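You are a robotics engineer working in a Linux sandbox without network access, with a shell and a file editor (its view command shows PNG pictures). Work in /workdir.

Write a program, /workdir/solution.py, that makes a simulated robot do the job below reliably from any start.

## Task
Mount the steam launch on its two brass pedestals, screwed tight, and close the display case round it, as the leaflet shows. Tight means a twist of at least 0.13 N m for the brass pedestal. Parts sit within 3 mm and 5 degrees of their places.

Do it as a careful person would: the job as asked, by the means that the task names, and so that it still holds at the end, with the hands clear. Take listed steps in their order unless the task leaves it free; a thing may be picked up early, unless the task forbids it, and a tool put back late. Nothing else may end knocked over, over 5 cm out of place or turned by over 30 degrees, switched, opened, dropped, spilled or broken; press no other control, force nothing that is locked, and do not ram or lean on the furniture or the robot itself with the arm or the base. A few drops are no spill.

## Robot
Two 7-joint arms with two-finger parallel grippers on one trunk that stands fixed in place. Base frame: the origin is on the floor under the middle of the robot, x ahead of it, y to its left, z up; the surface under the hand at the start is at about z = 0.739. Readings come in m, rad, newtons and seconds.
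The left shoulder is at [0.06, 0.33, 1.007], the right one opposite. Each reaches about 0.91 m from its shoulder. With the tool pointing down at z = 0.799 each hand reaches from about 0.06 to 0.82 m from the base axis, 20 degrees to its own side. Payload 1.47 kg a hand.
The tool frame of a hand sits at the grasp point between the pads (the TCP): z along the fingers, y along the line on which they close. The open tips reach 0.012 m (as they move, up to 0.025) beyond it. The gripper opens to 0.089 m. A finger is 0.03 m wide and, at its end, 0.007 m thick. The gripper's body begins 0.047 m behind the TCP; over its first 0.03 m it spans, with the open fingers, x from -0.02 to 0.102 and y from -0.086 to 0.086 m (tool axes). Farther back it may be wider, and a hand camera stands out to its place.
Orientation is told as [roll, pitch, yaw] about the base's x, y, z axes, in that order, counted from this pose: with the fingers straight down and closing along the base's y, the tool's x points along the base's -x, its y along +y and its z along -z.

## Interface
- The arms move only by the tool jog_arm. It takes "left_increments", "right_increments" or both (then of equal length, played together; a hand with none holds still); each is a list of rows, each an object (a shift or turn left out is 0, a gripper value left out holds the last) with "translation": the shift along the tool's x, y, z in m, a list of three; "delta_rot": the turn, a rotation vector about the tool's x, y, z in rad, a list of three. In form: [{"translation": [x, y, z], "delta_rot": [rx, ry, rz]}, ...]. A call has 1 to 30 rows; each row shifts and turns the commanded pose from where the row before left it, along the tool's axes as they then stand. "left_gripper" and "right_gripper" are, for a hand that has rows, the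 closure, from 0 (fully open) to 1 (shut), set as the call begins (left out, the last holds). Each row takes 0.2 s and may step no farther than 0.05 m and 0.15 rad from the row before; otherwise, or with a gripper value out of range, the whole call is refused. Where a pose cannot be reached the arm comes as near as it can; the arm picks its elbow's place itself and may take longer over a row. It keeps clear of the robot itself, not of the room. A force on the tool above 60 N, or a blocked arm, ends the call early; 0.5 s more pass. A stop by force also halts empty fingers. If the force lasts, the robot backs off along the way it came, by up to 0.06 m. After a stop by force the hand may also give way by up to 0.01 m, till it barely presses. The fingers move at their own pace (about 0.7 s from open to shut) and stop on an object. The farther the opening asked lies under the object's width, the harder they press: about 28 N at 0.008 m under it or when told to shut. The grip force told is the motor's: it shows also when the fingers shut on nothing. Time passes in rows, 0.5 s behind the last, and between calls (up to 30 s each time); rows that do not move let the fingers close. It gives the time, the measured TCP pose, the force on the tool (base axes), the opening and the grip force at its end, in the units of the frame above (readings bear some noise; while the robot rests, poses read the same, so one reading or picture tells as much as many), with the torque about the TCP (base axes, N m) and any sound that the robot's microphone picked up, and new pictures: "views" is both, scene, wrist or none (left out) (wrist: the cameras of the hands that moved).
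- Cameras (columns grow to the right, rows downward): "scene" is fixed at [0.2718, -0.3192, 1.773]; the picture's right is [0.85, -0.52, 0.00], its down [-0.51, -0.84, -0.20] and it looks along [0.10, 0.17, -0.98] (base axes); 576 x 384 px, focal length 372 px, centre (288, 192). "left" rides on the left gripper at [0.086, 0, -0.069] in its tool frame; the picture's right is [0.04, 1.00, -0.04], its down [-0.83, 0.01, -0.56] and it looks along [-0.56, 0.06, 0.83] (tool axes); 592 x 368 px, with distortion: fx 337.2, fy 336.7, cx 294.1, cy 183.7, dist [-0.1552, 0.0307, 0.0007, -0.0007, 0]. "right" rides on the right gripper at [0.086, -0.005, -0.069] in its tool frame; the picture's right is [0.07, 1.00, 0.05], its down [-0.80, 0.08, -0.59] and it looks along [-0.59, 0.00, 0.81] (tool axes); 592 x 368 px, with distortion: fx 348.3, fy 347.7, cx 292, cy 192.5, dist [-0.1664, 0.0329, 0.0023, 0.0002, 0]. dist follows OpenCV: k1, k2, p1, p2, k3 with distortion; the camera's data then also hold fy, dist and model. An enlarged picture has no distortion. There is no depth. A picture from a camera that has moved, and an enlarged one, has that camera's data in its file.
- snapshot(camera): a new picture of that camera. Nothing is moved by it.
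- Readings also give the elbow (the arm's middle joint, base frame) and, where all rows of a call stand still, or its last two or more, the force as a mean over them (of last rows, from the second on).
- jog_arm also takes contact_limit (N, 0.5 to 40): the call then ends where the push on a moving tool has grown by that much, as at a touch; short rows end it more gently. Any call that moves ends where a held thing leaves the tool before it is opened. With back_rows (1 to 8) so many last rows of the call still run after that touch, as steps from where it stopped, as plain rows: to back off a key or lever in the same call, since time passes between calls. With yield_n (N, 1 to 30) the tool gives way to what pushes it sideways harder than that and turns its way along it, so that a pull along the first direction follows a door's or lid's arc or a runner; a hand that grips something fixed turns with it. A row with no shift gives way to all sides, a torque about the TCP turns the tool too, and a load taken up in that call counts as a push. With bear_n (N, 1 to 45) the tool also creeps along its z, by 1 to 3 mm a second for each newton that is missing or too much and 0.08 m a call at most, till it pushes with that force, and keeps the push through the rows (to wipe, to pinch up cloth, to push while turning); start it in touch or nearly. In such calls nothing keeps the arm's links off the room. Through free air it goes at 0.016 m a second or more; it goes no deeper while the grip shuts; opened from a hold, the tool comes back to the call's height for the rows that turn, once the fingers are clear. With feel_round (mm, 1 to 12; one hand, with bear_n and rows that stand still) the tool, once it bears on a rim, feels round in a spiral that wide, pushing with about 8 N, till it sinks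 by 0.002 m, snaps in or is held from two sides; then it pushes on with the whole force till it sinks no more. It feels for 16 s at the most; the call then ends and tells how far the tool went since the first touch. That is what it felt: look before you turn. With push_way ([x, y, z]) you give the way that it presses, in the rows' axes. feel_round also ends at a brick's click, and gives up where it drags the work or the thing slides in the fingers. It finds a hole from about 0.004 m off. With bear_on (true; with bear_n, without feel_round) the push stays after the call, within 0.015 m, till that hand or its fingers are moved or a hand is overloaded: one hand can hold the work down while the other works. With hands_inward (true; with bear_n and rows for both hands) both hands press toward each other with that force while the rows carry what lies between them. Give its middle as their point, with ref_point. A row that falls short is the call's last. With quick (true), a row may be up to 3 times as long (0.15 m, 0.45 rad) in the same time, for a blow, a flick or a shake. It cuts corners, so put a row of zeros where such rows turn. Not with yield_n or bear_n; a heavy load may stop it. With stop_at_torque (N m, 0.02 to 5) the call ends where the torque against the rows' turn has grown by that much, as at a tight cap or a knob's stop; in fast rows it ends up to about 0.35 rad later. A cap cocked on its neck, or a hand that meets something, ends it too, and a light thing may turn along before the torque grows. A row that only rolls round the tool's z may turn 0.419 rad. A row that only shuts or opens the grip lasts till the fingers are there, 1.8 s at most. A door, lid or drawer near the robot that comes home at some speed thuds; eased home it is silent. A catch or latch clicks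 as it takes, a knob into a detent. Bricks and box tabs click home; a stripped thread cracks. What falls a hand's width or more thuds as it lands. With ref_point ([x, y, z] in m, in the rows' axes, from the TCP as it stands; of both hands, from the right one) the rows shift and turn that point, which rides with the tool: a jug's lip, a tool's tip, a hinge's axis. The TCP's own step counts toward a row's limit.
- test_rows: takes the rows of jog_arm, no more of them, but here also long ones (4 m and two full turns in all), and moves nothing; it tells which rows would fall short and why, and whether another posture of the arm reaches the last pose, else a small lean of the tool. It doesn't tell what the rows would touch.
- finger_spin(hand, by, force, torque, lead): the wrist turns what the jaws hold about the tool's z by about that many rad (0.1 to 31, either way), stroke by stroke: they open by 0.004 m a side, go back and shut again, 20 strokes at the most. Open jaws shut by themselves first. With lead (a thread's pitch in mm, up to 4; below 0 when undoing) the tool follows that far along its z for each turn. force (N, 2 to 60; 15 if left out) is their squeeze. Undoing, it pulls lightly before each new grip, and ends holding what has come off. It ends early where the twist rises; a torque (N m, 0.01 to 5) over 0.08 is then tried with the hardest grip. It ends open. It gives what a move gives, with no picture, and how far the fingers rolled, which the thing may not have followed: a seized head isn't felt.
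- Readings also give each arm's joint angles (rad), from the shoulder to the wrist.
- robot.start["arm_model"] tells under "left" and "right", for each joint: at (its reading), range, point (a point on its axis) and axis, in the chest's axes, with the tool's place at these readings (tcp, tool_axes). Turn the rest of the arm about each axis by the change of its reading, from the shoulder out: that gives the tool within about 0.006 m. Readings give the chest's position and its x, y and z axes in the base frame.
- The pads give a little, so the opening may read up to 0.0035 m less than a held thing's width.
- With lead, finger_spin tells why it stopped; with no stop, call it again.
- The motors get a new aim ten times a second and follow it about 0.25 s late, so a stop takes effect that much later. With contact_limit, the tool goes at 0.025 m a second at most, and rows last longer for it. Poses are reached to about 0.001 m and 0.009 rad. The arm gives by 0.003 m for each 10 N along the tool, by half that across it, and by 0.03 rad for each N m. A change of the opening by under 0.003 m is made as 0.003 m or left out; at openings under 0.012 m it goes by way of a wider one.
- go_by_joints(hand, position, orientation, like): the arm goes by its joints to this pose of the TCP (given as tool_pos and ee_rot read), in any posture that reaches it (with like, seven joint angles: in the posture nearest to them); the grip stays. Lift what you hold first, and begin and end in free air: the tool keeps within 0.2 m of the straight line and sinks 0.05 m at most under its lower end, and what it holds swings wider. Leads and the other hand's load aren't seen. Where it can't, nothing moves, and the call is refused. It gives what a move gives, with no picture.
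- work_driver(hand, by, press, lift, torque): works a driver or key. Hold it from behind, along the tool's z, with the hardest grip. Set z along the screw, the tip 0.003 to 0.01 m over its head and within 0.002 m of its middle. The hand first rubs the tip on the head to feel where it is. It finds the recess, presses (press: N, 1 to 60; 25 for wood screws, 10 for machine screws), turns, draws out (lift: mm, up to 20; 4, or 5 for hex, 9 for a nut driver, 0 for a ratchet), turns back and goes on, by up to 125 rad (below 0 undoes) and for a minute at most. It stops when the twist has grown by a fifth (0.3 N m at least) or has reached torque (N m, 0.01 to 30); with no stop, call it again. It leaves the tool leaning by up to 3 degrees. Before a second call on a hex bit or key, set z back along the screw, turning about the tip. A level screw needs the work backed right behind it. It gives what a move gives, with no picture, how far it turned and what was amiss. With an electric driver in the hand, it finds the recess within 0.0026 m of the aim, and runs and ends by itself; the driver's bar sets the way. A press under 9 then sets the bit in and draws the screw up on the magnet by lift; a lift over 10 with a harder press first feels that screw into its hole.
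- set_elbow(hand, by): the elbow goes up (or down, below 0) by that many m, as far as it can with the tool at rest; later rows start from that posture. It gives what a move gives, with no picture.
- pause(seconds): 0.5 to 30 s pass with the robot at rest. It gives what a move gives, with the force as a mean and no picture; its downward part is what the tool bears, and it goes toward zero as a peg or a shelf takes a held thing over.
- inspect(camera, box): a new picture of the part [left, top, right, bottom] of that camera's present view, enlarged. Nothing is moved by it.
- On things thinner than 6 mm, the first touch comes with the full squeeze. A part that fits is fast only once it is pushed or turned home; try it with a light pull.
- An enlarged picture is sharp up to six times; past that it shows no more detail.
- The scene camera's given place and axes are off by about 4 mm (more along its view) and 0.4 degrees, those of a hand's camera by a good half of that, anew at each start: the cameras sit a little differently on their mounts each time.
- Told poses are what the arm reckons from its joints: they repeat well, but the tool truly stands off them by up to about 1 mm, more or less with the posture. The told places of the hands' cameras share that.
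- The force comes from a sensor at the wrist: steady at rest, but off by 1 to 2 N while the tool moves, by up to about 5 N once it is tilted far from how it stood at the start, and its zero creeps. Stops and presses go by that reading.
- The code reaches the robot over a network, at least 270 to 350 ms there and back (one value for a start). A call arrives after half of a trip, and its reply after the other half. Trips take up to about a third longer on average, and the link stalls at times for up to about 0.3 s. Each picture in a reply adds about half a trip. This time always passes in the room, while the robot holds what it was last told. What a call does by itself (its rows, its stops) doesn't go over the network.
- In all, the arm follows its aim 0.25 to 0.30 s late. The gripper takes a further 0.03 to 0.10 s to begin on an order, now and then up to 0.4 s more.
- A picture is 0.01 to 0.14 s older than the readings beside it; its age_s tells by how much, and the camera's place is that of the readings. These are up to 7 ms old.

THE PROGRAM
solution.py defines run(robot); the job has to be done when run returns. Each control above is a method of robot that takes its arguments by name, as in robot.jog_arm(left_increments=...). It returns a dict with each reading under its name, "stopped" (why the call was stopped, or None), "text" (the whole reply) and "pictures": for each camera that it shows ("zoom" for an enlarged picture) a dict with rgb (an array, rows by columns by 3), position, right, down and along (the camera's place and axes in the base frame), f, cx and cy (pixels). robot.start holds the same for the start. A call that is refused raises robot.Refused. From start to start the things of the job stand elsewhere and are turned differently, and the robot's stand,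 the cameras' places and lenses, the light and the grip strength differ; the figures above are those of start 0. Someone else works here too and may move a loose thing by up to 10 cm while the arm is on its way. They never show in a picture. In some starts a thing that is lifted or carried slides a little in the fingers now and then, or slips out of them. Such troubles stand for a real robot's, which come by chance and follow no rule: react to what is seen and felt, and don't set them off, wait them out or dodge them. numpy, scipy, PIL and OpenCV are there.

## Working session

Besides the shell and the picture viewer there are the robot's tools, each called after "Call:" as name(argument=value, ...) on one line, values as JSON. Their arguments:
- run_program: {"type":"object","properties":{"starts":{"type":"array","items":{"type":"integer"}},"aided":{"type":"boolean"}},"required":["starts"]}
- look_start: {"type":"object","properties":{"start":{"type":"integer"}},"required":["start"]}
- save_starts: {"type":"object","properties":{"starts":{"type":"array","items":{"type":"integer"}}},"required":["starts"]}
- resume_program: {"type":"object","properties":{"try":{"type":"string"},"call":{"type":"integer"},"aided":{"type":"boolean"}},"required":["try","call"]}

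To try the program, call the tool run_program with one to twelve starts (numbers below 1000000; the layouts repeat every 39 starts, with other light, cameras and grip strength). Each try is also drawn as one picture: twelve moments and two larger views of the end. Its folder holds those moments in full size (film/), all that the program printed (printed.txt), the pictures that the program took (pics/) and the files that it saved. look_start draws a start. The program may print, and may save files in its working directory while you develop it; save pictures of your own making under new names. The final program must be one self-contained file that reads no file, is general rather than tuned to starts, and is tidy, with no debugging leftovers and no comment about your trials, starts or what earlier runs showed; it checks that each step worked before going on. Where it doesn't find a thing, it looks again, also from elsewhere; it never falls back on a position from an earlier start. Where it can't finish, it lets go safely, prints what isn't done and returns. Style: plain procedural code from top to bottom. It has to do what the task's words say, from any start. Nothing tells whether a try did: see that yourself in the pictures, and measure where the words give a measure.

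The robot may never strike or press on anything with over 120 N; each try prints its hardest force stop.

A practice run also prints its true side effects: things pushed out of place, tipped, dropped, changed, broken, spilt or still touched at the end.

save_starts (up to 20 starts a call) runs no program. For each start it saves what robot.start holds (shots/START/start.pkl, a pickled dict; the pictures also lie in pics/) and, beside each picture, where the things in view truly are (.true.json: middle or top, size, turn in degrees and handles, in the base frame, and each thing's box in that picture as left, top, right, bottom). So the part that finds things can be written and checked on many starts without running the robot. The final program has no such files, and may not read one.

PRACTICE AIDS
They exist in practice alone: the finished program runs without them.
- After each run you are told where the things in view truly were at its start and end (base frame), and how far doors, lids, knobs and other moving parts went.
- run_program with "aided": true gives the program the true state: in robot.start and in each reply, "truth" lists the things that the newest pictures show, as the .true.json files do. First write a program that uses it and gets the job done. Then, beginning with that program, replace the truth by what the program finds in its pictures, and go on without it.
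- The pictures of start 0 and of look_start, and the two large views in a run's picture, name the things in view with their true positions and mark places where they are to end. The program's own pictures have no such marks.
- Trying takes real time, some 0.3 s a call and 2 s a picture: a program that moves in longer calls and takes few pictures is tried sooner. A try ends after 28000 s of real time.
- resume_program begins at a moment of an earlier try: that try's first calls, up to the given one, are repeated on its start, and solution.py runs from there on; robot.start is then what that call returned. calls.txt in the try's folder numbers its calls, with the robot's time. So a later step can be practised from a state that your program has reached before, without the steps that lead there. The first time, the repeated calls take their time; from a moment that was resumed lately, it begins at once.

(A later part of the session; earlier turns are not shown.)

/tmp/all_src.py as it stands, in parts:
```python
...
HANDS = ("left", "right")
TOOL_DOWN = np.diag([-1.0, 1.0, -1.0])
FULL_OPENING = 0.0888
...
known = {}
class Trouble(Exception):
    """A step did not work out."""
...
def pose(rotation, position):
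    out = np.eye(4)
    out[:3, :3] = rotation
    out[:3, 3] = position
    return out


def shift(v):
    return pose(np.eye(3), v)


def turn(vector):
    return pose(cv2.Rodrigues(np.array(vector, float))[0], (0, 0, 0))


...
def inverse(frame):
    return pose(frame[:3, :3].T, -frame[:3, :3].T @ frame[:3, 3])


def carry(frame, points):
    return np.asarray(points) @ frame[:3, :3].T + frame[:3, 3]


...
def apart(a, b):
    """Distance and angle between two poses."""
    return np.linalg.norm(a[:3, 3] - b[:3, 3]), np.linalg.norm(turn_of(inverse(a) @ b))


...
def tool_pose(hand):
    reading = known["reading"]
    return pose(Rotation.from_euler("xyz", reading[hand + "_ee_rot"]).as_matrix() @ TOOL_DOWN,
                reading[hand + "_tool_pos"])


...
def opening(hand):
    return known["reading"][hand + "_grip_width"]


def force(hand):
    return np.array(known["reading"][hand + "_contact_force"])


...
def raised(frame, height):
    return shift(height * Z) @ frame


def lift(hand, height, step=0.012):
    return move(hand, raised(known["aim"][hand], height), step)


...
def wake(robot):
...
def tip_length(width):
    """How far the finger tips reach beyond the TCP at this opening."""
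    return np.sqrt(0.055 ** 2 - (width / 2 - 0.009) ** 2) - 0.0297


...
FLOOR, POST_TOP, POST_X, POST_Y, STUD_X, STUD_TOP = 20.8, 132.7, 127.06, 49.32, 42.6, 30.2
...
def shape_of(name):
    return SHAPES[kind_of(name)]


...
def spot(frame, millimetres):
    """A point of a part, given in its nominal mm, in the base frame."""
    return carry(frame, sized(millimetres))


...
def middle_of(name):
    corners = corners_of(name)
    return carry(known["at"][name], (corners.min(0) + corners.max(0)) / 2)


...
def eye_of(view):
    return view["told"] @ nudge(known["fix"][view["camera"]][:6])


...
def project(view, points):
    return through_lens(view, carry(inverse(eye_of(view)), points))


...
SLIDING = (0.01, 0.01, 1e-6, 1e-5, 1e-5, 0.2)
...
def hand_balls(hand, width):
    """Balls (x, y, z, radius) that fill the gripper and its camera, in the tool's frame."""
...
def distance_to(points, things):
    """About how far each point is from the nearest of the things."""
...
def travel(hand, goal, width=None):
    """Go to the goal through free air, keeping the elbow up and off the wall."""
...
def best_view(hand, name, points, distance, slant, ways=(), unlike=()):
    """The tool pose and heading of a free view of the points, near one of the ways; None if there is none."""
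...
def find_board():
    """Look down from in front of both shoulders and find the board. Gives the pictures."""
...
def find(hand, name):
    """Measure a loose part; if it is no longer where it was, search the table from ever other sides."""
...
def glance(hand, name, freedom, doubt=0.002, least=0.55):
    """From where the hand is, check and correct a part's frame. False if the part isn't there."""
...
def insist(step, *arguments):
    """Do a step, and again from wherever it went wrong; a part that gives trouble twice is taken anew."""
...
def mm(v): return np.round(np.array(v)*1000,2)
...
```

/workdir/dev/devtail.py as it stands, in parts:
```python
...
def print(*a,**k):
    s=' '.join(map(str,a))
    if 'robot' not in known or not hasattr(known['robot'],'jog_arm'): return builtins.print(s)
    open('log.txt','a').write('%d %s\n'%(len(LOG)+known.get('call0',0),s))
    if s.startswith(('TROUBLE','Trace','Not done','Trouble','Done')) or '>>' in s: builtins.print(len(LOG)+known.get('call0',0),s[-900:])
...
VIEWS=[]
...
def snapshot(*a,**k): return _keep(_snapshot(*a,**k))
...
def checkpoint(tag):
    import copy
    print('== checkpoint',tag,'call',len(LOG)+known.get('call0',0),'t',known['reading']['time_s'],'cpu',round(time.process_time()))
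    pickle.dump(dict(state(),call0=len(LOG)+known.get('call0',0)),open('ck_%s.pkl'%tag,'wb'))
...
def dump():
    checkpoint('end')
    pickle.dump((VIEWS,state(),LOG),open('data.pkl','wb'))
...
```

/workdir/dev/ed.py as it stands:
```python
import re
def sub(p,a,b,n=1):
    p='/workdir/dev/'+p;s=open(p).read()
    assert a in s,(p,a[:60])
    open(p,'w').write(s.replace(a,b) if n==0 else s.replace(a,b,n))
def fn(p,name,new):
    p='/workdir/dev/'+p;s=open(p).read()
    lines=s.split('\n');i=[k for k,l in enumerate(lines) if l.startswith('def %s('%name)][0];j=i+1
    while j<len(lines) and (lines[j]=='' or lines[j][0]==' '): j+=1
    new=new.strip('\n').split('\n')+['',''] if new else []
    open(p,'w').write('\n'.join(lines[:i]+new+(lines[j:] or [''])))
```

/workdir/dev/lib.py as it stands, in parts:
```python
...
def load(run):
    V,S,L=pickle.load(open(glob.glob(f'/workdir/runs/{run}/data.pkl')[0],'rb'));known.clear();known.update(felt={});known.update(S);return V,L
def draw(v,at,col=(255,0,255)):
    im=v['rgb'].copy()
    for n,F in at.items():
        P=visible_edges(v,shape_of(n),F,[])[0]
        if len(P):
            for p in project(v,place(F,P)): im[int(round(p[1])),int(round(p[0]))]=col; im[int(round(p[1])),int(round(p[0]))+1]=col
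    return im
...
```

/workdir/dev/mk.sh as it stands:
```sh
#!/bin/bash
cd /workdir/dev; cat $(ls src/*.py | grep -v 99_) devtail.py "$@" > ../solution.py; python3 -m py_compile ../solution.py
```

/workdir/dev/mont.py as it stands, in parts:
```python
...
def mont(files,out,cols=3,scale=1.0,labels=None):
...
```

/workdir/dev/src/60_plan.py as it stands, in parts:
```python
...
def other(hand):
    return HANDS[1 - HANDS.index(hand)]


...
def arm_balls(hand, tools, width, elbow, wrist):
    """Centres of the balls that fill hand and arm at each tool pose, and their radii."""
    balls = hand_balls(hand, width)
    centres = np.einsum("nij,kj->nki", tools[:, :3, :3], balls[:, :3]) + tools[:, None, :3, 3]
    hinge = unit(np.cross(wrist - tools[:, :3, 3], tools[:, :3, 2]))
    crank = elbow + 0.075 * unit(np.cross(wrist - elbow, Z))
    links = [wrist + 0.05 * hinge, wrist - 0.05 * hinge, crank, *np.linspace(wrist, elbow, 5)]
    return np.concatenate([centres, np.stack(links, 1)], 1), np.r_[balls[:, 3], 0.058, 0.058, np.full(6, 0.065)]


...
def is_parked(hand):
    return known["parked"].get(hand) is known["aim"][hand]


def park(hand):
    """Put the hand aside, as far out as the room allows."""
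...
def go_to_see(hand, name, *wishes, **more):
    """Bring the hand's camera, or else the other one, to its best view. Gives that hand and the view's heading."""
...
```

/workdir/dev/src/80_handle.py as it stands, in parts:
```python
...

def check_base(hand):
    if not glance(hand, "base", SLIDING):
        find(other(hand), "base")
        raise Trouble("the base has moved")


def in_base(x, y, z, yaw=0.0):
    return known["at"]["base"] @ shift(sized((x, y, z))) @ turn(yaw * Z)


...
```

```bash
cd /workdir/dev; python3 - <<'E'
from ed import *
sub('src/60_plan.py','np.r_[balls[:, 3], 0.058, 0.058, np.full(6, 0.065)]','np.r_[balls[:, 3], 0.058, 0.058, 0.09, [0.065] * 5]')
fn('src/80_handle.py','check_base','''
def check_base(hand):
    before = known["at"]["base"]
    if not glance(hand, "base", SLIDING):
        find(other(hand), "base")
        park(other(hand))
    if np.any(np.greater(apart(before, known["at"]["base"]), (0.01, 0.07))):
        raise Trouble("the base has moved")
''')
E
cat >> devtail.py <<'E'

# ---- fault injection: FAULTS maps a part's name to a list of row counts after which it is dropped
FAULTS={}
_act2=act
def act(control, **a):
    for h,(n,g) in list(known.get('held',{}).items()):
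        rows=a.get(h+'_increments')
        if control=='jog_arm' and rows and FAULTS.get(n):
            k=FAULTS[n][0]
            if k>=len(rows): FAULTS[n][0]-=len(rows); continue
            FAULTS[n].pop(0)
            w=opening(h)
            if k: _act2(control,**{h+'_increments':rows[:k]})
            print('   FAULT',n,tool_pose(h)[:3,3])
            _act2(control,**{h+'_increments':rows[k:k+3],h+'_gripper':1-(w+.012)/FULL_OPENING})
            r=_act2(control,**{h+'_increments':[{'translation':[0,0,0]}]*2,h+'_gripper':1.0})
            r['stopped']='dropped'
            return r
    return _act2(control,**a)
E
cat > exp11.py <<'E'

def run(robot):
  import traceback
  try:
    wake(robot)
    R=np.random.default_rng(int(abs(robot.start['left_tool_pos'][0])*1e4)+int(robot.start['pictures']['scene']['rgb'].sum()))
    insist(survey); checkpoint('survey')
    known['drops']=[]
    for name in ['short pane %d'%R.integers(1,3),'long pane %d'%R.integers(1,3),'launch','lid']:
        FAULTS[name]=[int(R.integers(4,22))]
        try: (mount_pane if 'pane' in name else mount_launch if name=='launch' else mount_lid)(name)
        except Trouble as t:
            print('Trouble',t)
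            if 'slipped' not in str(t): continue
            F=known['at'][name].copy(); p=middle_of(name); p[2]=known['at']['board'][2,3]+.03
            h=[h for h in HANDS if not is_parked(h)][0]
            lift(h,max(.01,p[2]+.2-tool_pose(h)[2,3]),.03)
            del known['at'][name]
            i0=len(VIEWS);ways=[];T=[]
            for sl in (.2,.55,.55,.55):
                h,w=go_to_see(h,name,p,.38,sl,unlike=ways);ways.append(w);snapshot(h);T+=known['reading']['truth']
            known['drops'].append((name,F,i0,T))
            known['at'][name]=raised(F,-.5)
            known['lost'].clear()
  except Exception: print(traceback.format_exc())
  finally: dump()
E
./mk.sh exp11.py
```

```text
(no output)
```

Call:
run_program(starts=[0,3,6,9,13,16,17,20], aided=true)

```text
start 0: the program ran to its end; ended at 410 s after 163 calls; force stops 0; side effects: long pane was dropped, not set down; launch was dropped, not set down; case lid was dropped, not set down; picture: runs/029_start0/film.png
truly, at the start (base frame, m): display case base middle [0.437, -0.066, 0.817], turned -80.0 degrees; model steam launch middle [0.271, 0.125, 0.789], turned 87.0 degrees; display case lid middle [0.392, -0.388, 0.766], turned 6.0 degrees; long pane middle [0.449, 0.261, 0.81], turned -3.0 degrees; short pane middle [0.511, 0.176, 0.81], turned -3.0 degrees; long pane middle [0.447, 0.227, 0.81], turned -3.0 degrees; short pane middle [0.509, 0.143, 0.81], turned -3.0 degrees; brass pedestal middle [0.466, 0.12, 0.763], turned 97.0 degrees; brass pedestal middle [0.308, -0.197, 0.763], turned 23.0 degrees; display case project board middle [0.412, -0.054, 0.755], turned -93.0 degrees; display case leaflet middle [0.766, -0.07, 0.872], turned -85.0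 degrees
truly, at the end (base frame, m): display case base middle [0.437, -0.066, 0.817], turned -80.0 degrees; model steam launch middle [0.313, -0.092, 0.773], turned -58.0 degrees; display case lid middle [0.404, -0.319, 0.771], turned 26.0 degrees; long pane middle [0.449, 0.261, 0.81], turned -3.0 degrees; short pane middle [0.558, 0.008, 0.752], turned 109.0 degrees; long pane middle [0.448, -0.065, 0.78], turned -99.0 degrees; short pane middle [0.509, 0.143, 0.81], turned -3.0 degrees; brass pedestal middle [0.466, 0.12, 0.763], turned 97.0 degrees; brass pedestal middle [0.308, -0.197, 0.763], turned 23.0 degrees; display case project board middle [0.412, -0.054, 0.755], turned -93.0 degrees
80    [80] >> heard: thud
81 Trouble the short pane 2 slipped out of the fingers
103    [103] >> heard: thud
104 Trouble the long pane 1 slipped out of the fingers
130    [130] >> heard: thud
131 Trouble the launch slipped out of the fingers
153    [153] >> heard: thud
154 Trouble the lid slipped out of the fingers

start 3: the program ran to its end; ended at 387 s after 166 calls; force stops 0; side effects: case lid was dropped, not set down; picture: runs/029_start3/film.png
truly, at the start (base frame, m): display case base middle [0.621, 0.051, 0.815], turned -72.0 degrees; model steam launch middle [0.412, 0.113, 0.769], turned 76.0 degrees; display case lid middle [0.622, -0.261, 0.763], turned 21.0 degrees; long pane middle [0.514, 0.371, 0.808], turned 13.0 degrees; short pane middle [0.6, 0.305, 0.808], turned 13.0 degrees; long pane middle [0.522, 0.337, 0.808], turned 13.0 degrees; short pane middle [0.608, 0.271, 0.808], turned 13.0 degrees; brass pedestal middle [0.445, -0.057, 0.759], turned 71.0 degrees; brass pedestal middle [0.569, -0.097, 0.759],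 turned -2.0 degrees; display case project board middle [0.568, 0.045, 0.751], turned -77.0 degrees
truly, at the end (base frame, m): display case base middle [0.621, 0.052, 0.815], turned -72.0 degrees; model steam launch middle [0.412, 0.057, 0.769], turned 127.0 degrees; display case lid middle [0.622, -0.262, 0.763], turned 21.0 degrees; long pane middle [0.514, 0.371, 0.808], turned 13.0 degrees; short pane middle [0.579, 0.177, 0.826], turned 19.0 degrees; long pane middle [0.704, 0.1, 0.761], turned 88.0 degrees; short pane middle [0.608, 0.271, 0.808], turned 13.0 degrees; brass pedestal middle [0.445, -0.057, 0.759], turned 71.0 degrees; brass pedestal middle [0.569, -0.097, 0.759], turned -2.0 degrees
81 Trouble the short pane 2 slipped out of the fingers
105 Trouble the long pane 1 slipped out of the fingers
132 Trouble the launch slipped out of the fingers
156 Trouble the lid slipped out of the fingers

start 6: the program ran to its end; ended at 351 s after 156 calls; force stops 0; side effects: long pane was dropped, not set down; picture: runs/029_start6/film.png
truly, at the start (base frame, m): display case base middle [0.6, 0.079, 0.82], turned -76.0 degrees; model steam launch middle [0.401, 0.241, 0.792], turned 90.0 degrees; display case lid middle [0.605, -0.276, 0.768], turned -91.0 degrees; long pane middle [0.536, 0.412, 0.813], turned 6.0 degrees; short pane middle [0.613, 0.338, 0.813], turned 6.0 degrees; long pane middle [0.54, 0.377, 0.813], turned 6.0 degrees; short pane middle [0.617, 0.304, 0.813], turned 6.0 degrees; brass pedestal middle [0.452, 0.002, 0.765], turned -36.0 degrees; brass pedestal middle [0.48, -0.092, 0.765], turned 73.0 degrees; display case project board middle [0.553, 0.087, 0.757], turned -84.0 degrees; display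 case leaflet middle [0.847, 0.009, 0.873], turned -85.0 degrees
truly, at the end (base frame, m): display case base middle [0.6, 0.079, 0.82], turned -76.0 degrees; model steam launch middle [0.424, 0.238, 0.775], turned 80.0 degrees; display case lid middle [0.603, -0.28, 0.768], turned -90.0 degrees; long pane middle [0.536, 0.412, 0.813], turned 6.0 degrees; short pane middle [0.613, 0.338, 0.813], turned 6.0 degrees; long pane middle [0.605, 0.259, 0.801], turned -4.0 degrees; short pane middle [0.568, 0.205, 0.831], turned 14.0 degrees; brass pedestal middle [0.452, 0.002, 0.765], turned -36.0 degrees; brass pedestal middle [0.48, -0.092, 0.765], turned 73.0 degrees
77 Trouble the short pane 1 slipped out of the fingers
100 Trouble the long pane 1 slipped out of the fingers
121 Trouble the launch slipped out of the fingers
147 Trouble the lid slipped out of the fingers

start 9: the program ran to its end; ended at 481 s after 178 calls; force stops 0; side effects: launch was dropped, not set down; long pane was dropped, not set down; picture: runs/029_start9/film.png
truly, at the start (base frame, m): display case base middle [0.584, -0.239, 0.814], turned -95.0 degrees; model steam launch middle [0.416, 0.002, 0.785], turned 77.0 degrees; display case lid middle [0.447, -0.515, 0.762], turned 149.0 degrees; long pane middle [0.606, 0.171, 0.807], turned -11.0 degrees; short pane middle [0.656, 0.076, 0.807], turned -11.0 degrees; long pane middle [0.599, 0.136, 0.807], turned -11.0 degrees; short pane middle [0.65, 0.043, 0.807], turned -11.0 degrees; brass pedestal middle [0.392, -0.207, 0.758], turned -55.0 degrees; brass pedestal middle [0.399, -0.292, 0.758], turned 9.0 degrees; display case project board middle [0.522, -0.145, 0.751], turned -101.0 degrees
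truly, at the end (base frame, m): display case base middle [0.584, -0.239, 0.814], turned -95.0 degrees; model steam launch middle [0.055, 0.181, 0.068], turned 155.0 degrees; display case lid middle [0.581, -0.253, 0.898], turned 87.0 degrees; long pane middle [0.606, 0.022, 0.799], turned -42.0 degrees; short pane middle [0.433, -0.201, 0.763], turned -148.0 degrees; long pane middle [0.599, 0.136, 0.807], turned -11.0 degrees; short pane middle [0.651, 0.044, 0.807], turned -11.0 degrees; brass pedestal middle [0.389, -0.209, 0.757], turned -96.0 degrees; brass pedestal middle [0.399, -0.292, 0.758], turned 9.0 degrees; display case project board middle [0.522, -0.145, 0.751], turned -101.0 degrees; display case leaflet middle [0.836, -0.245, 0.867], turned -107.0 degrees
69    [69] >> heard: thud
70 Trouble the short pane 2 slipped out of the fingers
95    [95] >> heard: thud
96 Trouble the long pane 2 slipped out of the fingers
145    [145] >> heard: thud, thud
146 Trouble the launch slipped out of the fingers
169 Trouble the lid slipped out of the fingers

start 13: the program ran to its end; ended at 375 s after 155 calls; force stops 0; side effects: case lid is still touched; long pane was dropped, not set down; picture: runs/029_start13/film.png
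truly, at the start (base frame, m): display case base middle [0.567, -0.042, 0.828], turned -85.0 degrees; model steam launch middle [0.411, 0.022, 0.805], turned 97.0 degrees; display case lid middle [0.587, -0.331, 0.776], turned -143.0 degrees; long pane middle [0.485, 0.299, 0.82], turned 7.0 degrees; short pane middle [0.562, 0.226, 0.82], turned 7.0 degrees; long pane middle [0.489, 0.264, 0.82], turned 7.0 degrees; short pane middle [0.566, 0.19, 0.82], turned 7.0 degrees; brass pedestal middle [0.364, -0.137, 0.772], turned 8.0 degrees; brass pedestal middle [0.436, -0.184, 0.775], turned 92.0 degrees; display case project board middle [0.505, -0.025, 0.765], turned -83.0 degrees
truly, at the end (base frame, m): display case base middle [0.567, -0.042, 0.828], turned -85.0 degrees; model steam launch middle [0.452, 0.005, 0.782], turned 101.0 degrees; display case lid middle [0.567, -0.042, 0.906], turned -85.0 degrees; long pane middle [0.485, 0.299, 0.82], turned 7.0 degrees; short pane middle [0.557, 0.021, 0.789], turned 8.0 degrees; long pane middle [0.539, 0.146, 0.798], turned 5.0 degrees; short pane middle [0.566, 0.193, 0.82], turned 7.0 degrees; brass pedestal middle [0.364, -0.137, 0.772], turned 8.0 degrees; brass pedestal middle [0.436, -0.184, 0.775], turned 92.0 degrees; display case project board middle [0.505, -0.025, 0.765], turned -83.0 degrees; display case leaflet middle [0.83, 0.009, 0.881], turned -84.0 degrees
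77    [77] >> heard: thud
78 Trouble the short pane 2 slipped out of the fingers
102 Trouble the long pane 1 slipped out of the fingers
125    [125] >> heard: thud
126 Trouble the launch slipped out of the fingers
155 Trouble the right hand was stopped on its way

start 16: the program ran to its end; ended at 356 s after 152 calls; force stops 0; side effects: case lid was dropped, not set down; picture: runs/029_start16/film.png
truly, at the start (base frame, m): display case base middle [0.54, 0.021, 0.829], turned -82.0 degrees; model steam launch middle [0.313, 0.068, 0.8], turned 87.0 degrees; display case lid middle [0.517, -0.329, 0.777], turned 161.0 degrees; long pane middle [0.429, 0.331, 0.822], turned 11.0 degrees; short pane middle [0.512, 0.264, 0.822], turned 11.0 degrees; long pane middle [0.436, 0.296, 0.822], turned 11.0 degrees; short pane middle [0.519, 0.228, 0.822], turned 11.0 degrees; brass pedestal middle [0.448, -0.111, 0.773], turned 109.0 degrees; brass pedestal middle [0.399, -0.146, 0.776], turned 127.0 degrees; display case project board middle [0.473, 0.006, 0.765], turned -79.0 degrees; display case leaflet middle [0.784, 0.01, 0.881], turned -77.0 degrees
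truly, at the end (base frame, m): display case base middle [0.54, 0.019, 0.829], turned -81.0 degrees; model steam launch middle [0.317, -0.018, 0.783], turned 155.0 degrees; display case lid middle [0.514, -0.327, 0.777], turned 160.0 degrees; long pane middle [0.391, 0.195, 0.827], turned 20.0 degrees; short pane middle [0.525, 0.077, 0.791], turned 13.0 degrees; long pane middle [0.435, 0.297, 0.822], turned 11.0 degrees; short pane middle [0.519, 0.231, 0.822], turned 11.0 degrees; brass pedestal middle [0.448, -0.111, 0.773], turned 109.0 degrees; brass pedestal middle [0.399, -0.146, 0.776], turned 127.0 degrees; display case project board middle [0.473, 0.006, 0.765], turned -79.0 degrees; blue club t-shirt middle [0.617, 0.587, 0.788], its own corners (two of the hem, then the upper outer ends) [[0.609, 0.667, 0.754], [0.639, 0.595, 0.754], [0.522, 0.555, 0.754], [0.68, 0.658, 0.756]], the middle of its top edge [0.58, 0.488, 0.754], 17% lying open; laundry basket middle [0.606, 0.594, 0.795], turned -171.0 degrees
71    [71] >> heard: thud
72 Trouble the short pane 2 slipped out of the fingers
94 Trouble the long pane 1 slipped out of the fingers
117    [117] >> heard: thud
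118 Trouble the launch slipped out of the fingers
142    [142] >> heard: thud
143 Trouble the lid slipped out of the fingers

start 17: the program ran to its end; ended at 366 s after 155 calls; force stops 0; side effects: end pane was dropped, not set down; picture: runs/029_start17/film.png
truly, at the start (base frame, m): display case base middle [0.581, 0.078, 0.816], turned 113.0 degrees; model steam launch middle [0.315, 0.1, 0.775], turned -68.0 degrees; display case lid middle [0.569, -0.233, 0.764], turned 12.0 degrees; long pane middle [0.456, 0.355, 0.809], turned 12.0 degrees; short pane middle [0.541, 0.288, 0.809], turned 12.0 degrees; long pane middle [0.463, 0.321, 0.809], turned 12.0 degrees; short pane middle [0.548, 0.253, 0.809], turned 12.0 degrees; brass pedestal middle [0.374, -0.084, 0.76], turned -54.0 degrees; brass pedestal middle [0.544, -0.133, 0.76], turned -53.0 degrees; display case project board middle [0.506, 0.03, 0.752], turned -78.0 degrees; display case leaflet middle [0.823, 0.166, 0.868], turned -91.0 degrees
truly, at the end (base frame, m): display case base middle [0.58, 0.078, 0.816], turned 113.0 degrees; model steam launch middle [0.169, 0.109, 0.069], turned 127.0 degrees; display case lid middle [0.5, 0.025, 0.836], turned -72.0 degrees; long pane middle [0.488, 0.361, 0.809], turned 12.0 degrees; short pane middle [0.541, 0.288, 0.809], turned 12.0 degrees; long pane middle [0.463, 0.321, 0.809], turned 12.0 degrees; short pane middle [0.58, 0.263, 0.809], turned 12.0 degrees; brass pedestal middle [0.374, -0.084, 0.76], turned -54.0 degrees; brass pedestal middle [0.544, -0.133, 0.76], turned -53.0 degrees; display case project board middle [0.506, 0.03, 0.752], turned -78.0 degrees; display case leaflet middle [0.823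, 0.166, 0.868], turned -91.0 degrees; blue club t-shirt middle [0.621, 0.596, 0.775], its own corners (two of the hem, then the upper outer ends) [[0.607, 0.676, 0.741], [0.642, 0.606, 0.741], [0.529, 0.558, 0.741], [0.678, 0.672, 0.743]], the middle of its top edge [0.591, 0.495, 0.741], 17% lying open; laundry basket middle [0.609, 0.603, 0.782], turned -167.0 degrees
71    [71] >> heard: thud
72 Trouble the short pane 1 slipped out of the fingers
94    [94] >> heard: thud
95 Trouble the long pane 2 slipped out of the fingers
118    [118] >> heard: thud
119    [119] >> heard: thud
119 Trouble the launch slipped out of the fingers
145 Trouble the lid slipped out of the fingers

start 20: the program ran to its end; ended at 388 s after 164 calls; force stops 0; side effects: launch was dropped, not set down; picture: runs/029_start20/film.png
truly, at the start (base frame, m): display case base middle [0.565, 0.037, 0.808], turned 88.0 degrees; model steam launch middle [0.338, 0.192, 0.781], turned -85.0 degrees; display case lid middle [0.453, -0.324, 0.758], turned 68.0 degrees; long pane middle [0.492, 0.361, 0.801], turned 3.0 degrees; short pane middle [0.562, 0.284, 0.801], turned 3.0 degrees; long pane middle [0.494, 0.327, 0.801], turned 3.0 degrees; short pane middle [0.564, 0.251, 0.801], turned 3.0 degrees; brass pedestal middle [0.409, -0.013, 0.754], turned -18.0 degrees; brass pedestal middle [0.427, -0.148, 0.754], turned -62.0 degrees; display case project board middle [0.489, 0.045, 0.747], turned -87.0 degrees
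truly, at the end (base frame, m): display case base middle [0.565, 0.039, 0.808], turned 88.0 degrees; model steam launch middle [0.338, 0.148, 0.764], turned -73.0 degrees; display case lid middle [0.44, -0.274, 0.764], turned 79.0 degrees; long pane middle [0.565, 0.279, 0.817], turned 3.0 degrees; short pane middle [0.562, 0.287, 0.801], turned 3.0 degrees; long pane middle [0.562, 0.074, 0.801], turned -95.0 degrees; short pane middle [0.567, 0.252, 0.801], turned 3.0 degrees; brass pedestal middle [0.409, -0.013, 0.754], turned -18.0 degrees; brass pedestal middle [0.423, -0.15, 0.753], turned -103.0 degrees; display case project board middle [0.489, 0.045, 0.747], turned -87.0 degrees
72 Trouble the short pane 2 slipped out of the fingers
104    [104] >> heard: thud
105 Trouble the long pane 1 slipped out of the fingers
128    [128] >> heard: thud
129 Trouble the launch slipped out of the fingers
155 Trouble the lid slipped out of the fingers
```

```bash
cd /workdir/dev; cat mont.py; ./r <<'E'
ims={'short':[],'long':[],'launch':[],'lid':[]}
for s in (0,3,6,9,13,16,17,20):
    V,L=load('029_start%d'%s)
    for n,F,i0,T in known['drops']:
        k=n.split()[0]
        ims[k].append((V[i0+1]['rgb'][::-1,::-1],'%d %s'%(s,n)))
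        if s==0: print([t for t in T if 'pane' in t['name']][:1])
for k,l in ims.items(): mont([a for a,b in l],'/tmp/%s.png'%k,3,1,labels=[b for a,b in l])
E
```

```text
import sys
from PIL import Image, ImageDraw
def mont(files,out,cols=3,scale=1.0,labels=None):
    ims=[Image.open(f).convert('RGB') if isinstance(f,str) else Image.fromarray(f) for f in files]
    w=int(max(i.width for i in ims)*scale);h=int(max(i.height for i in ims)*scale)
    rows=(len(ims)+cols-1)//cols
    M=Image.new('RGB',(w*cols,h*rows))
    for k,i in enumerate(ims):
        i=i.resize((int(i.width*scale),int(i.height*scale)),Image.LANCZOS)
        d=ImageDraw.Draw(i)
        d.text((2,2),str(labels[k]) if labels else (files[k][-40:] if isinstance(files[k],str) else str(k)),fill=(255,255,0))
        M.paste(i,((k%cols)*w,(k//cols)*h))
    M.save(out)
if __name__=='__main__':
    mont(sys.argv[4:],sys.argv[1],int(sys.argv[2]),float(sys.argv[3]))
[{'name': 'long pane', 'centre': [0.449, 0.261, 0.81], 'size': [0.245, 0.003, 0.111], 'yaw': -3.0, 'tilt': 1, 'foot_top_z': [0.754, 0.865]}]
[{'name': 'long pane', 'centre': [0.449, 0.261, 0.81], 'size': [0.245, 0.003, 0.111], 'yaw': -3.0, 'tilt': 1, 'foot_top_z': [0.754, 0.865]}]
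[{'name': 'long pane', 'centre': [0.449, 0.261, 0.81], 'size': [0.245, 0.003, 0.111], 'yaw': -3.0, 'tilt': 1, 'foot_top_z': [0.754, 0.865]}]
[{'name': 'long pane', 'centre': [0.449, 0.261, 0.81], 'size': [0.245, 0.003, 0.111], 'yaw': -3.0, 'tilt': 1, 'foot_top_z': [0.754, 0.865]}]
```

View /tmp/short.png

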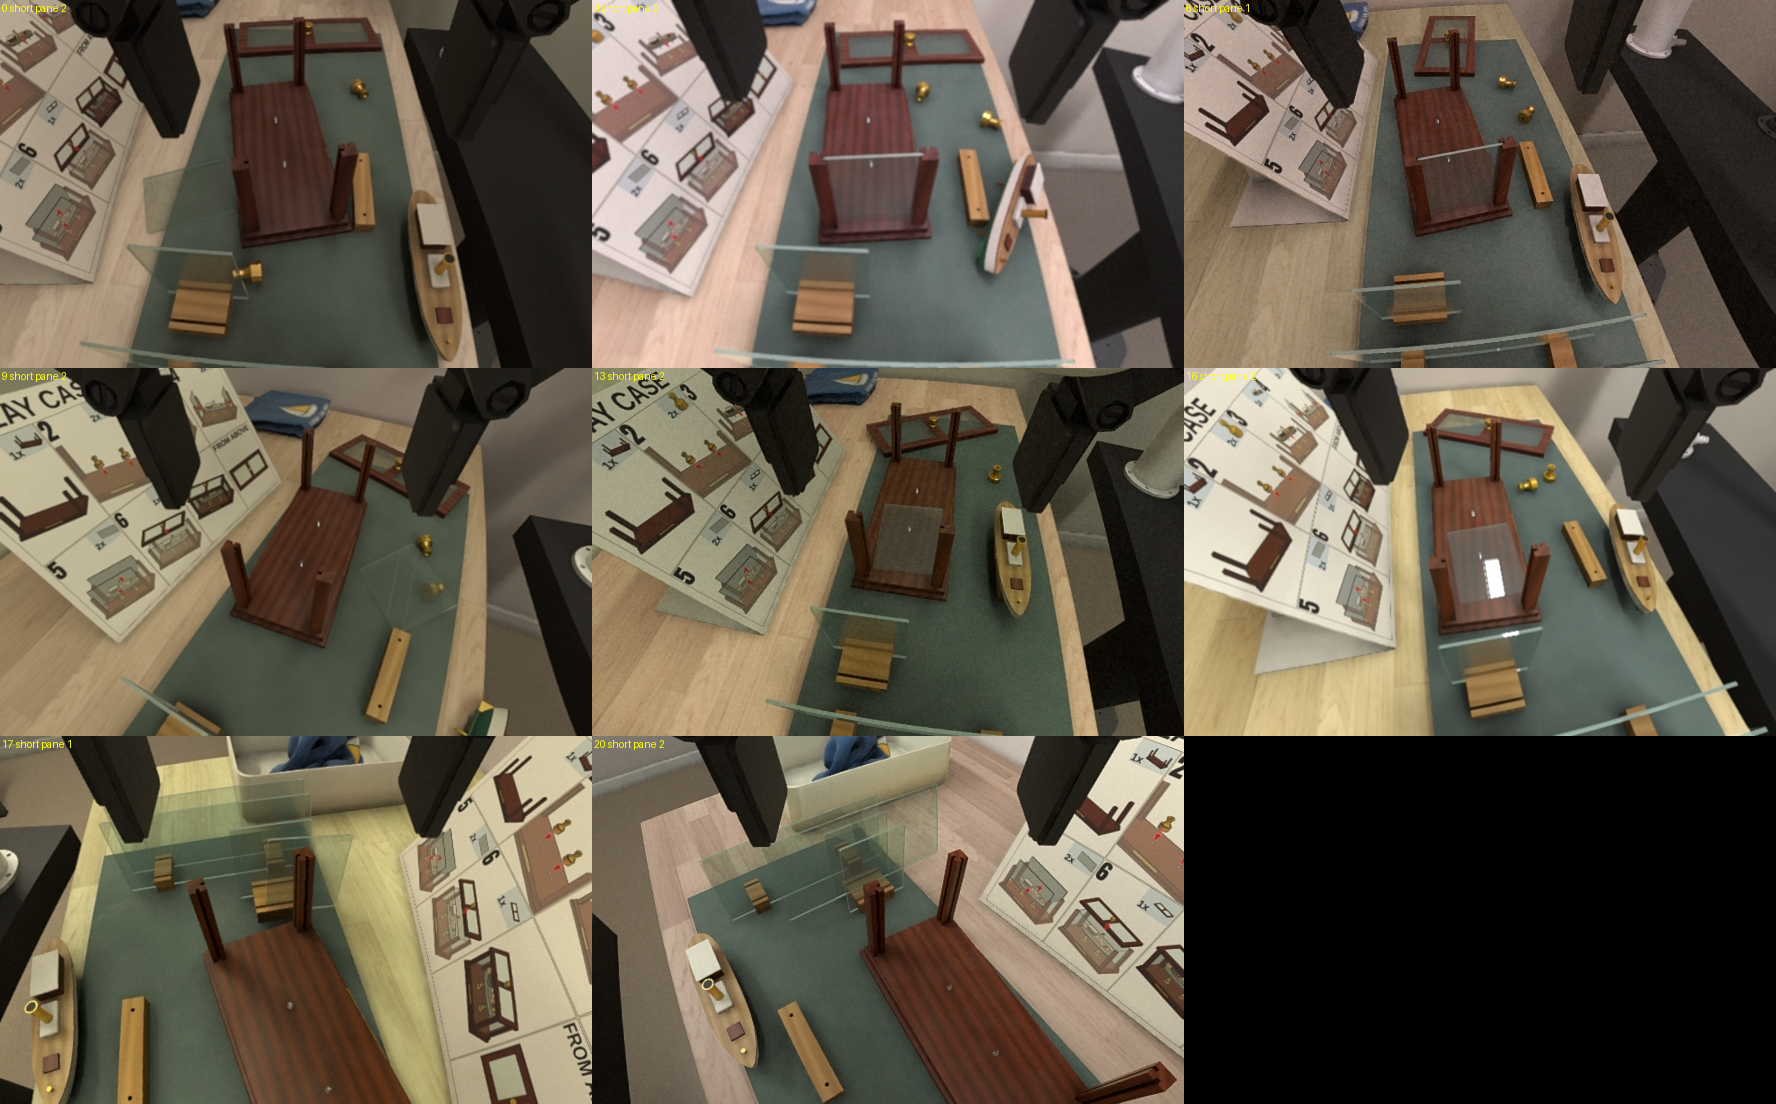

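View /tmp/long.png

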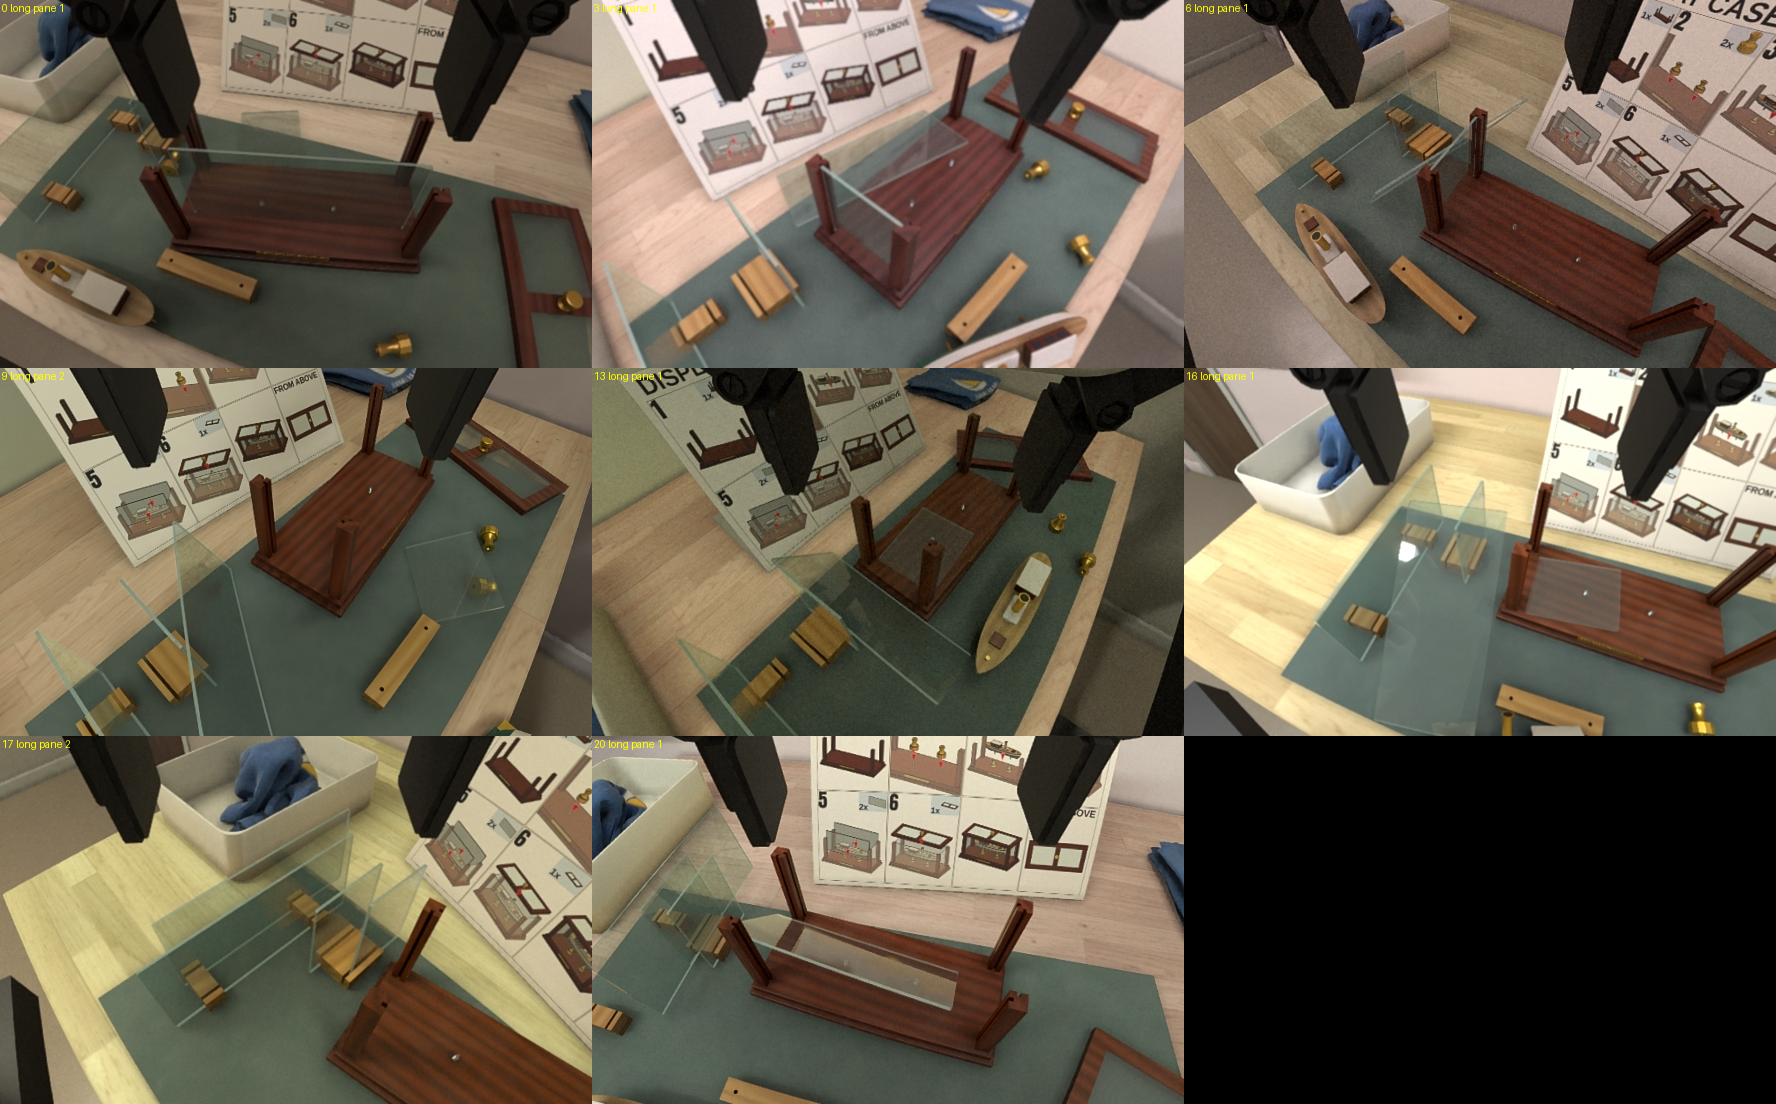

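```bash
cd /workdir/dev; ./r <<'E'
from PIL import Image
a=Image.open('/tmp/launch.png');b=Image.open('/tmp/lid.png')
M=Image.new('RGB',(a.width,a.height*2));M.paste(a,(0,0));M.paste(b,(0,a.height));M.resize((a.width*6//10,a.height*12//10),Image.LANCZOS).save('/tmp/m.png')
V,L=load('028_start4')
for i in (209,229,268,308):
    known['reading'].update(L[i][2]);T=tool_pose('left');print(i,opening('left'),force('left'),L[i][2]['left_wrist_torque']);why('left',T,opening('left'),['pedestal 1'],.02)
    print(mm(carry(inverse(T),spot(known['at']['base'],[(POST_X+i*7.6,s*POST_Y+j*7.6,POST_TOP) for s in(-1,1) for i in(-1,1) for j in (-1,1)]))).round().tolist())
V,L=load('028_start12');F=known['at']['launch'];print(F[2,:3],mm(F[2,3]-known['at']['board'][2,3])/known['size'])
ck('027_start3','peds');F=known['at']['launch'];print(F[2,:3],mm(F[2,3]-known['at']['board'][2,3])/known['size'])
ck('027_start1','peds');F=known['at']['launch'];print(F[2,:3],mm(F[2,3]-known['at']['board'][2,3])/known['size'])
ck('027_start8','end');F=known['at']['launch'];print(F[2,:3],mm(F[2,3]-known['at']['board'][2,3])/known['size'])
E
```

```text
209 0.0403 [-2.   2.   5.5] [0.06, 0.01, -0.01]
   base 11.28 [-11.5   23.65  20.66]
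[[-67.0, 17.0, -79.0], [-65.0, 2.0, -76.0], [-52.0, 19.0, -83.0], [-49.0, 4.0, -80.0], [-51.0, -83.0, -59.0], [-49.0, -98.0, -56.0], [-36.0, -81.0, -63.0], [-33.0, -96.0, -60.0]]
229 0.0403 [-0.9  0.9  3.9] [0.1, 0.07, 0.01]
   base 11.12 [-11.5   23.65  20.66]
[[-67.0, 17.0, -79.0], [-65.0, 1.0, -76.0], [-52.0, 18.0, -83.0], [-49.0, 3.0, -80.0], [-51.0, -83.0, -59.0], [-48.0, -99.0, -56.0], [-35.0, -82.0, -63.0], [-33.0, -97.0, -60.0]]
268 0.0403 [-1.   1.7  4.1] [0.01, 0.08, 0.0]
   base 11.28 [-11.5   23.65  20.66]
[[-67.0, 18.0, -79.0], [-65.0, 2.0, -76.0], [-52.0, 19.0, -83.0], [-49.0, 4.0, -80.0], [-52.0, -82.0, -59.0], [-49.0, -98.0, -56.0], [-36.0, -81.0, -63.0], [-34.0, -96.0, -60.0]]
308 0.0403 [-0.7  1.5  3.8] [0.04, 0.09, -0.01]
   base 11.25 [-11.5   23.65  20.66]
[[-67.0, 18.0, -79.0], [-64.0, 2.0, -76.0], [-51.0, 19.0, -83.0], [-49.0, 4.0, -80.0], [-51.0, -82.0, -59.0], [-48.0, -98.0, -56.0], [-36.0, -81.0, -63.0], [-33.0, -96.0, -60.0]]
[0.0051 0.9766 0.2151] 13.323008298482428
[ 0.0002 -0.8116  0.5842] 0.8834457778829176
[0.0139 0.8159 0.578 ] 1.7003573948404038
[-0.0065  0.9954  0.0956] 21.339620030995825
```

View /tmp/m.png

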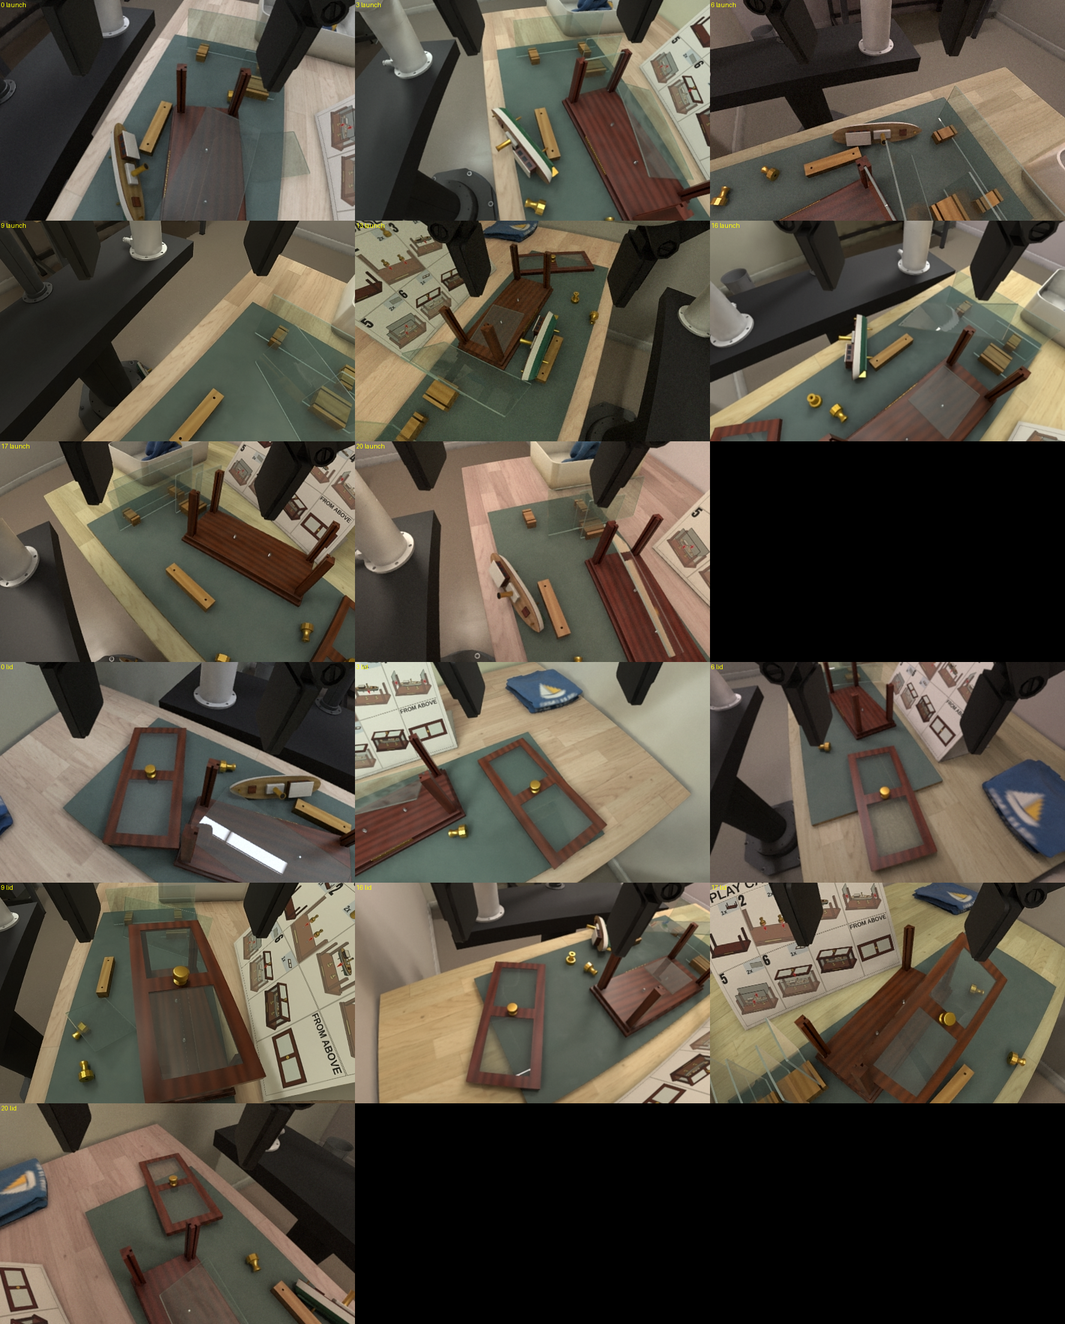

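```bash
cd /workdir/dev; ./r <<'E'
V,L=load('028_start4')
known['reading'].update(L[308][2]);T=tool_pose('left');B=known['at']['base']
w=opening('left')
tips=np.array([(x,s*(w/2+y),tip_length(w)) for s in(-1,1) for x in(-.015,.015) for y in (0,.007)])
print(mm(carry(inverse(B)@T,tips)).round(),known['size'])
print(mm(distance_to(carry(T,tips),[(shape_of('pedestal 1'),known['at']['pedestal 1'])])))
print(inverse(B)@known['at']['pedestal 1'])
vs=V[-3:]
mont([draw(v,{k:known['at'][k] for k in('base','pedestal 1')}) for v in vs],'/tmp/m.png',3,.7)
E
```

```text
[[148.   5.  38.]
 [147.  12.  40.]
 [177.  10.  33.]
 [177.  17.  34.]
 [153. -34.  29.]
 [153. -41.  28.]
 [182. -29.  24.]
 [182. -36.  22.]] 1.0468244378755955
[16.52 20.99 11.8  17.51 17.16 18.03 10.84 12.18]
[[ 0.8973 -0.4275  0.1102  0.1637]
 [ 0.0011 -0.2474 -0.9689  0.0025]
 [ 0.4415  0.8695 -0.2215  0.0144]
 [ 0.      0.      0.      1.    ]]
```

View /tmp/m.png

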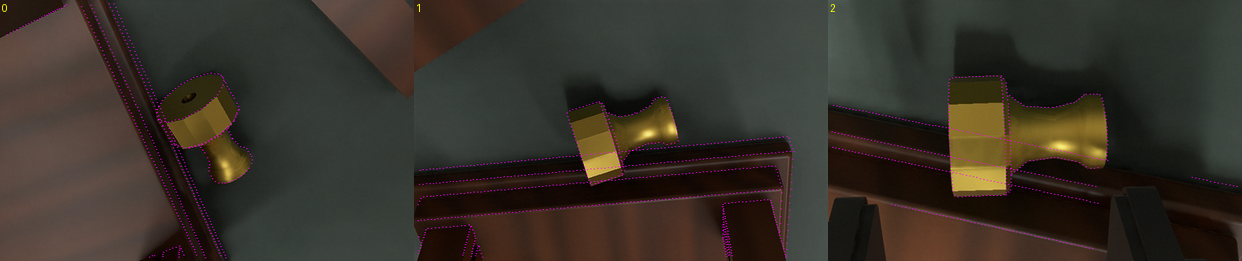

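```bash
cd /workdir/dev; cat > exp12.py <<'E'

def run(robot):
  import traceback
  try:
    wake(robot)
    find_board()
    for h,s in (('left',1),('right',-1)):
        o=other(h)
        park(o)
        T=shift((.42,s*.13,.93))@pose(TOOL_DOWN,(0,0,0))@turn(np.pi*Z)
        travel(h,T,.04)
        p=carry(T,(0,0,-.09))
        for way,sl in ((s*np.pi/2,1.45),(s*.5,1.3)):
            v=best_view(o,'x',p,.3,sl,ways=[way]);print(v)
            travel(o,v[0],FULL_OPENING);snapshot(o)['T']=(h,tool_pose(h))
  except Exception: print(traceback.format_exc())
  finally: dump()
E
./mk.sh exp12.py
```

```text
(no output)
```

Call:
run_program(starts=[0], aided=true)

```text
start 0: the program ran to its end; ended at 88 s after 26 calls; force stops 0; side effects: none; picture: runs/030_start0/film.png
truly, at the start (base frame, m): display case base middle [0.437, -0.066, 0.817], turned -80.0 degrees; model steam launch middle [0.271, 0.125, 0.789], turned 87.0 degrees; display case lid middle [0.392, -0.388, 0.766], turned 6.0 degrees; long pane middle [0.449, 0.261, 0.81], turned -3.0 degrees; short pane middle [0.511, 0.176, 0.81], turned -3.0 degrees; long pane middle [0.447, 0.227, 0.81], turned -3.0 degrees; short pane middle [0.509, 0.143, 0.81], turned -3.0 degrees; brass pedestal middle [0.466, 0.12, 0.763], turned 97.0 degrees; brass pedestal middle [0.308, -0.197, 0.763], turned 23.0 degrees; display case project board middle [0.412, -0.054, 0.755], turned -93.0 degrees; display case leaflet middle [0.766, -0.07, 0.872], turned -85.0 degrees
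truly, at the end (base frame, m): display case base middle [0.437, -0.066, 0.817], turned -80.0 degrees; model steam launch middle [0.271, 0.125, 0.789], turned 87.0 degrees; display case lid middle [0.392, -0.388, 0.766], turned 6.0 degrees; long pane middle [0.449, 0.261, 0.81], turned -3.0 degrees; short pane middle [0.511, 0.176, 0.81], turned -3.0 degrees; long pane middle [0.447, 0.227, 0.81], turned -3.0 degrees; short pane middle [0.509, 0.143, 0.81], turned -3.0 degrees; brass pedestal middle [0.466, 0.12, 0.763], turned 97.0 degrees; brass pedestal middle [0.308, -0.197, 0.763], turned 23.0 degrees; display case project board middle [0.412, -0.054, 0.755], turned -93.0 degrees; display case leaflet middle [0.766, -0.07, 0.872], turned -85.0 degrees
```

```bash
cd /workdir/dev; ./r <<'E'
V,L=load('030_start0')
ims=[]
for v in V:
    if 'T' in v:
        h,T=v['T'];im=np.clip(v['rgb']*1.6,0,255).astype(np.uint8)
        for b in hand_balls(h,.04)[-14:]:
            c=carry(T,b[:3]);p=project(v,c);r=b[3]*v['focal'][0]/np.linalg.norm(c-eye_of(v)[:3,3])
            cv2.circle(im,tuple(int(x) for x in p),int(r),(0,255,0),1)
        cv2.circle(im,tuple(int(x) for x in project(v,carry(T,(-.05,.004,-.08)))),3,(255,0,0),-1)
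        ims.append(im[::-1,::-1])
mont(ims,'/tmp/m.png',2,1)
E
```

```text
(no output)
```

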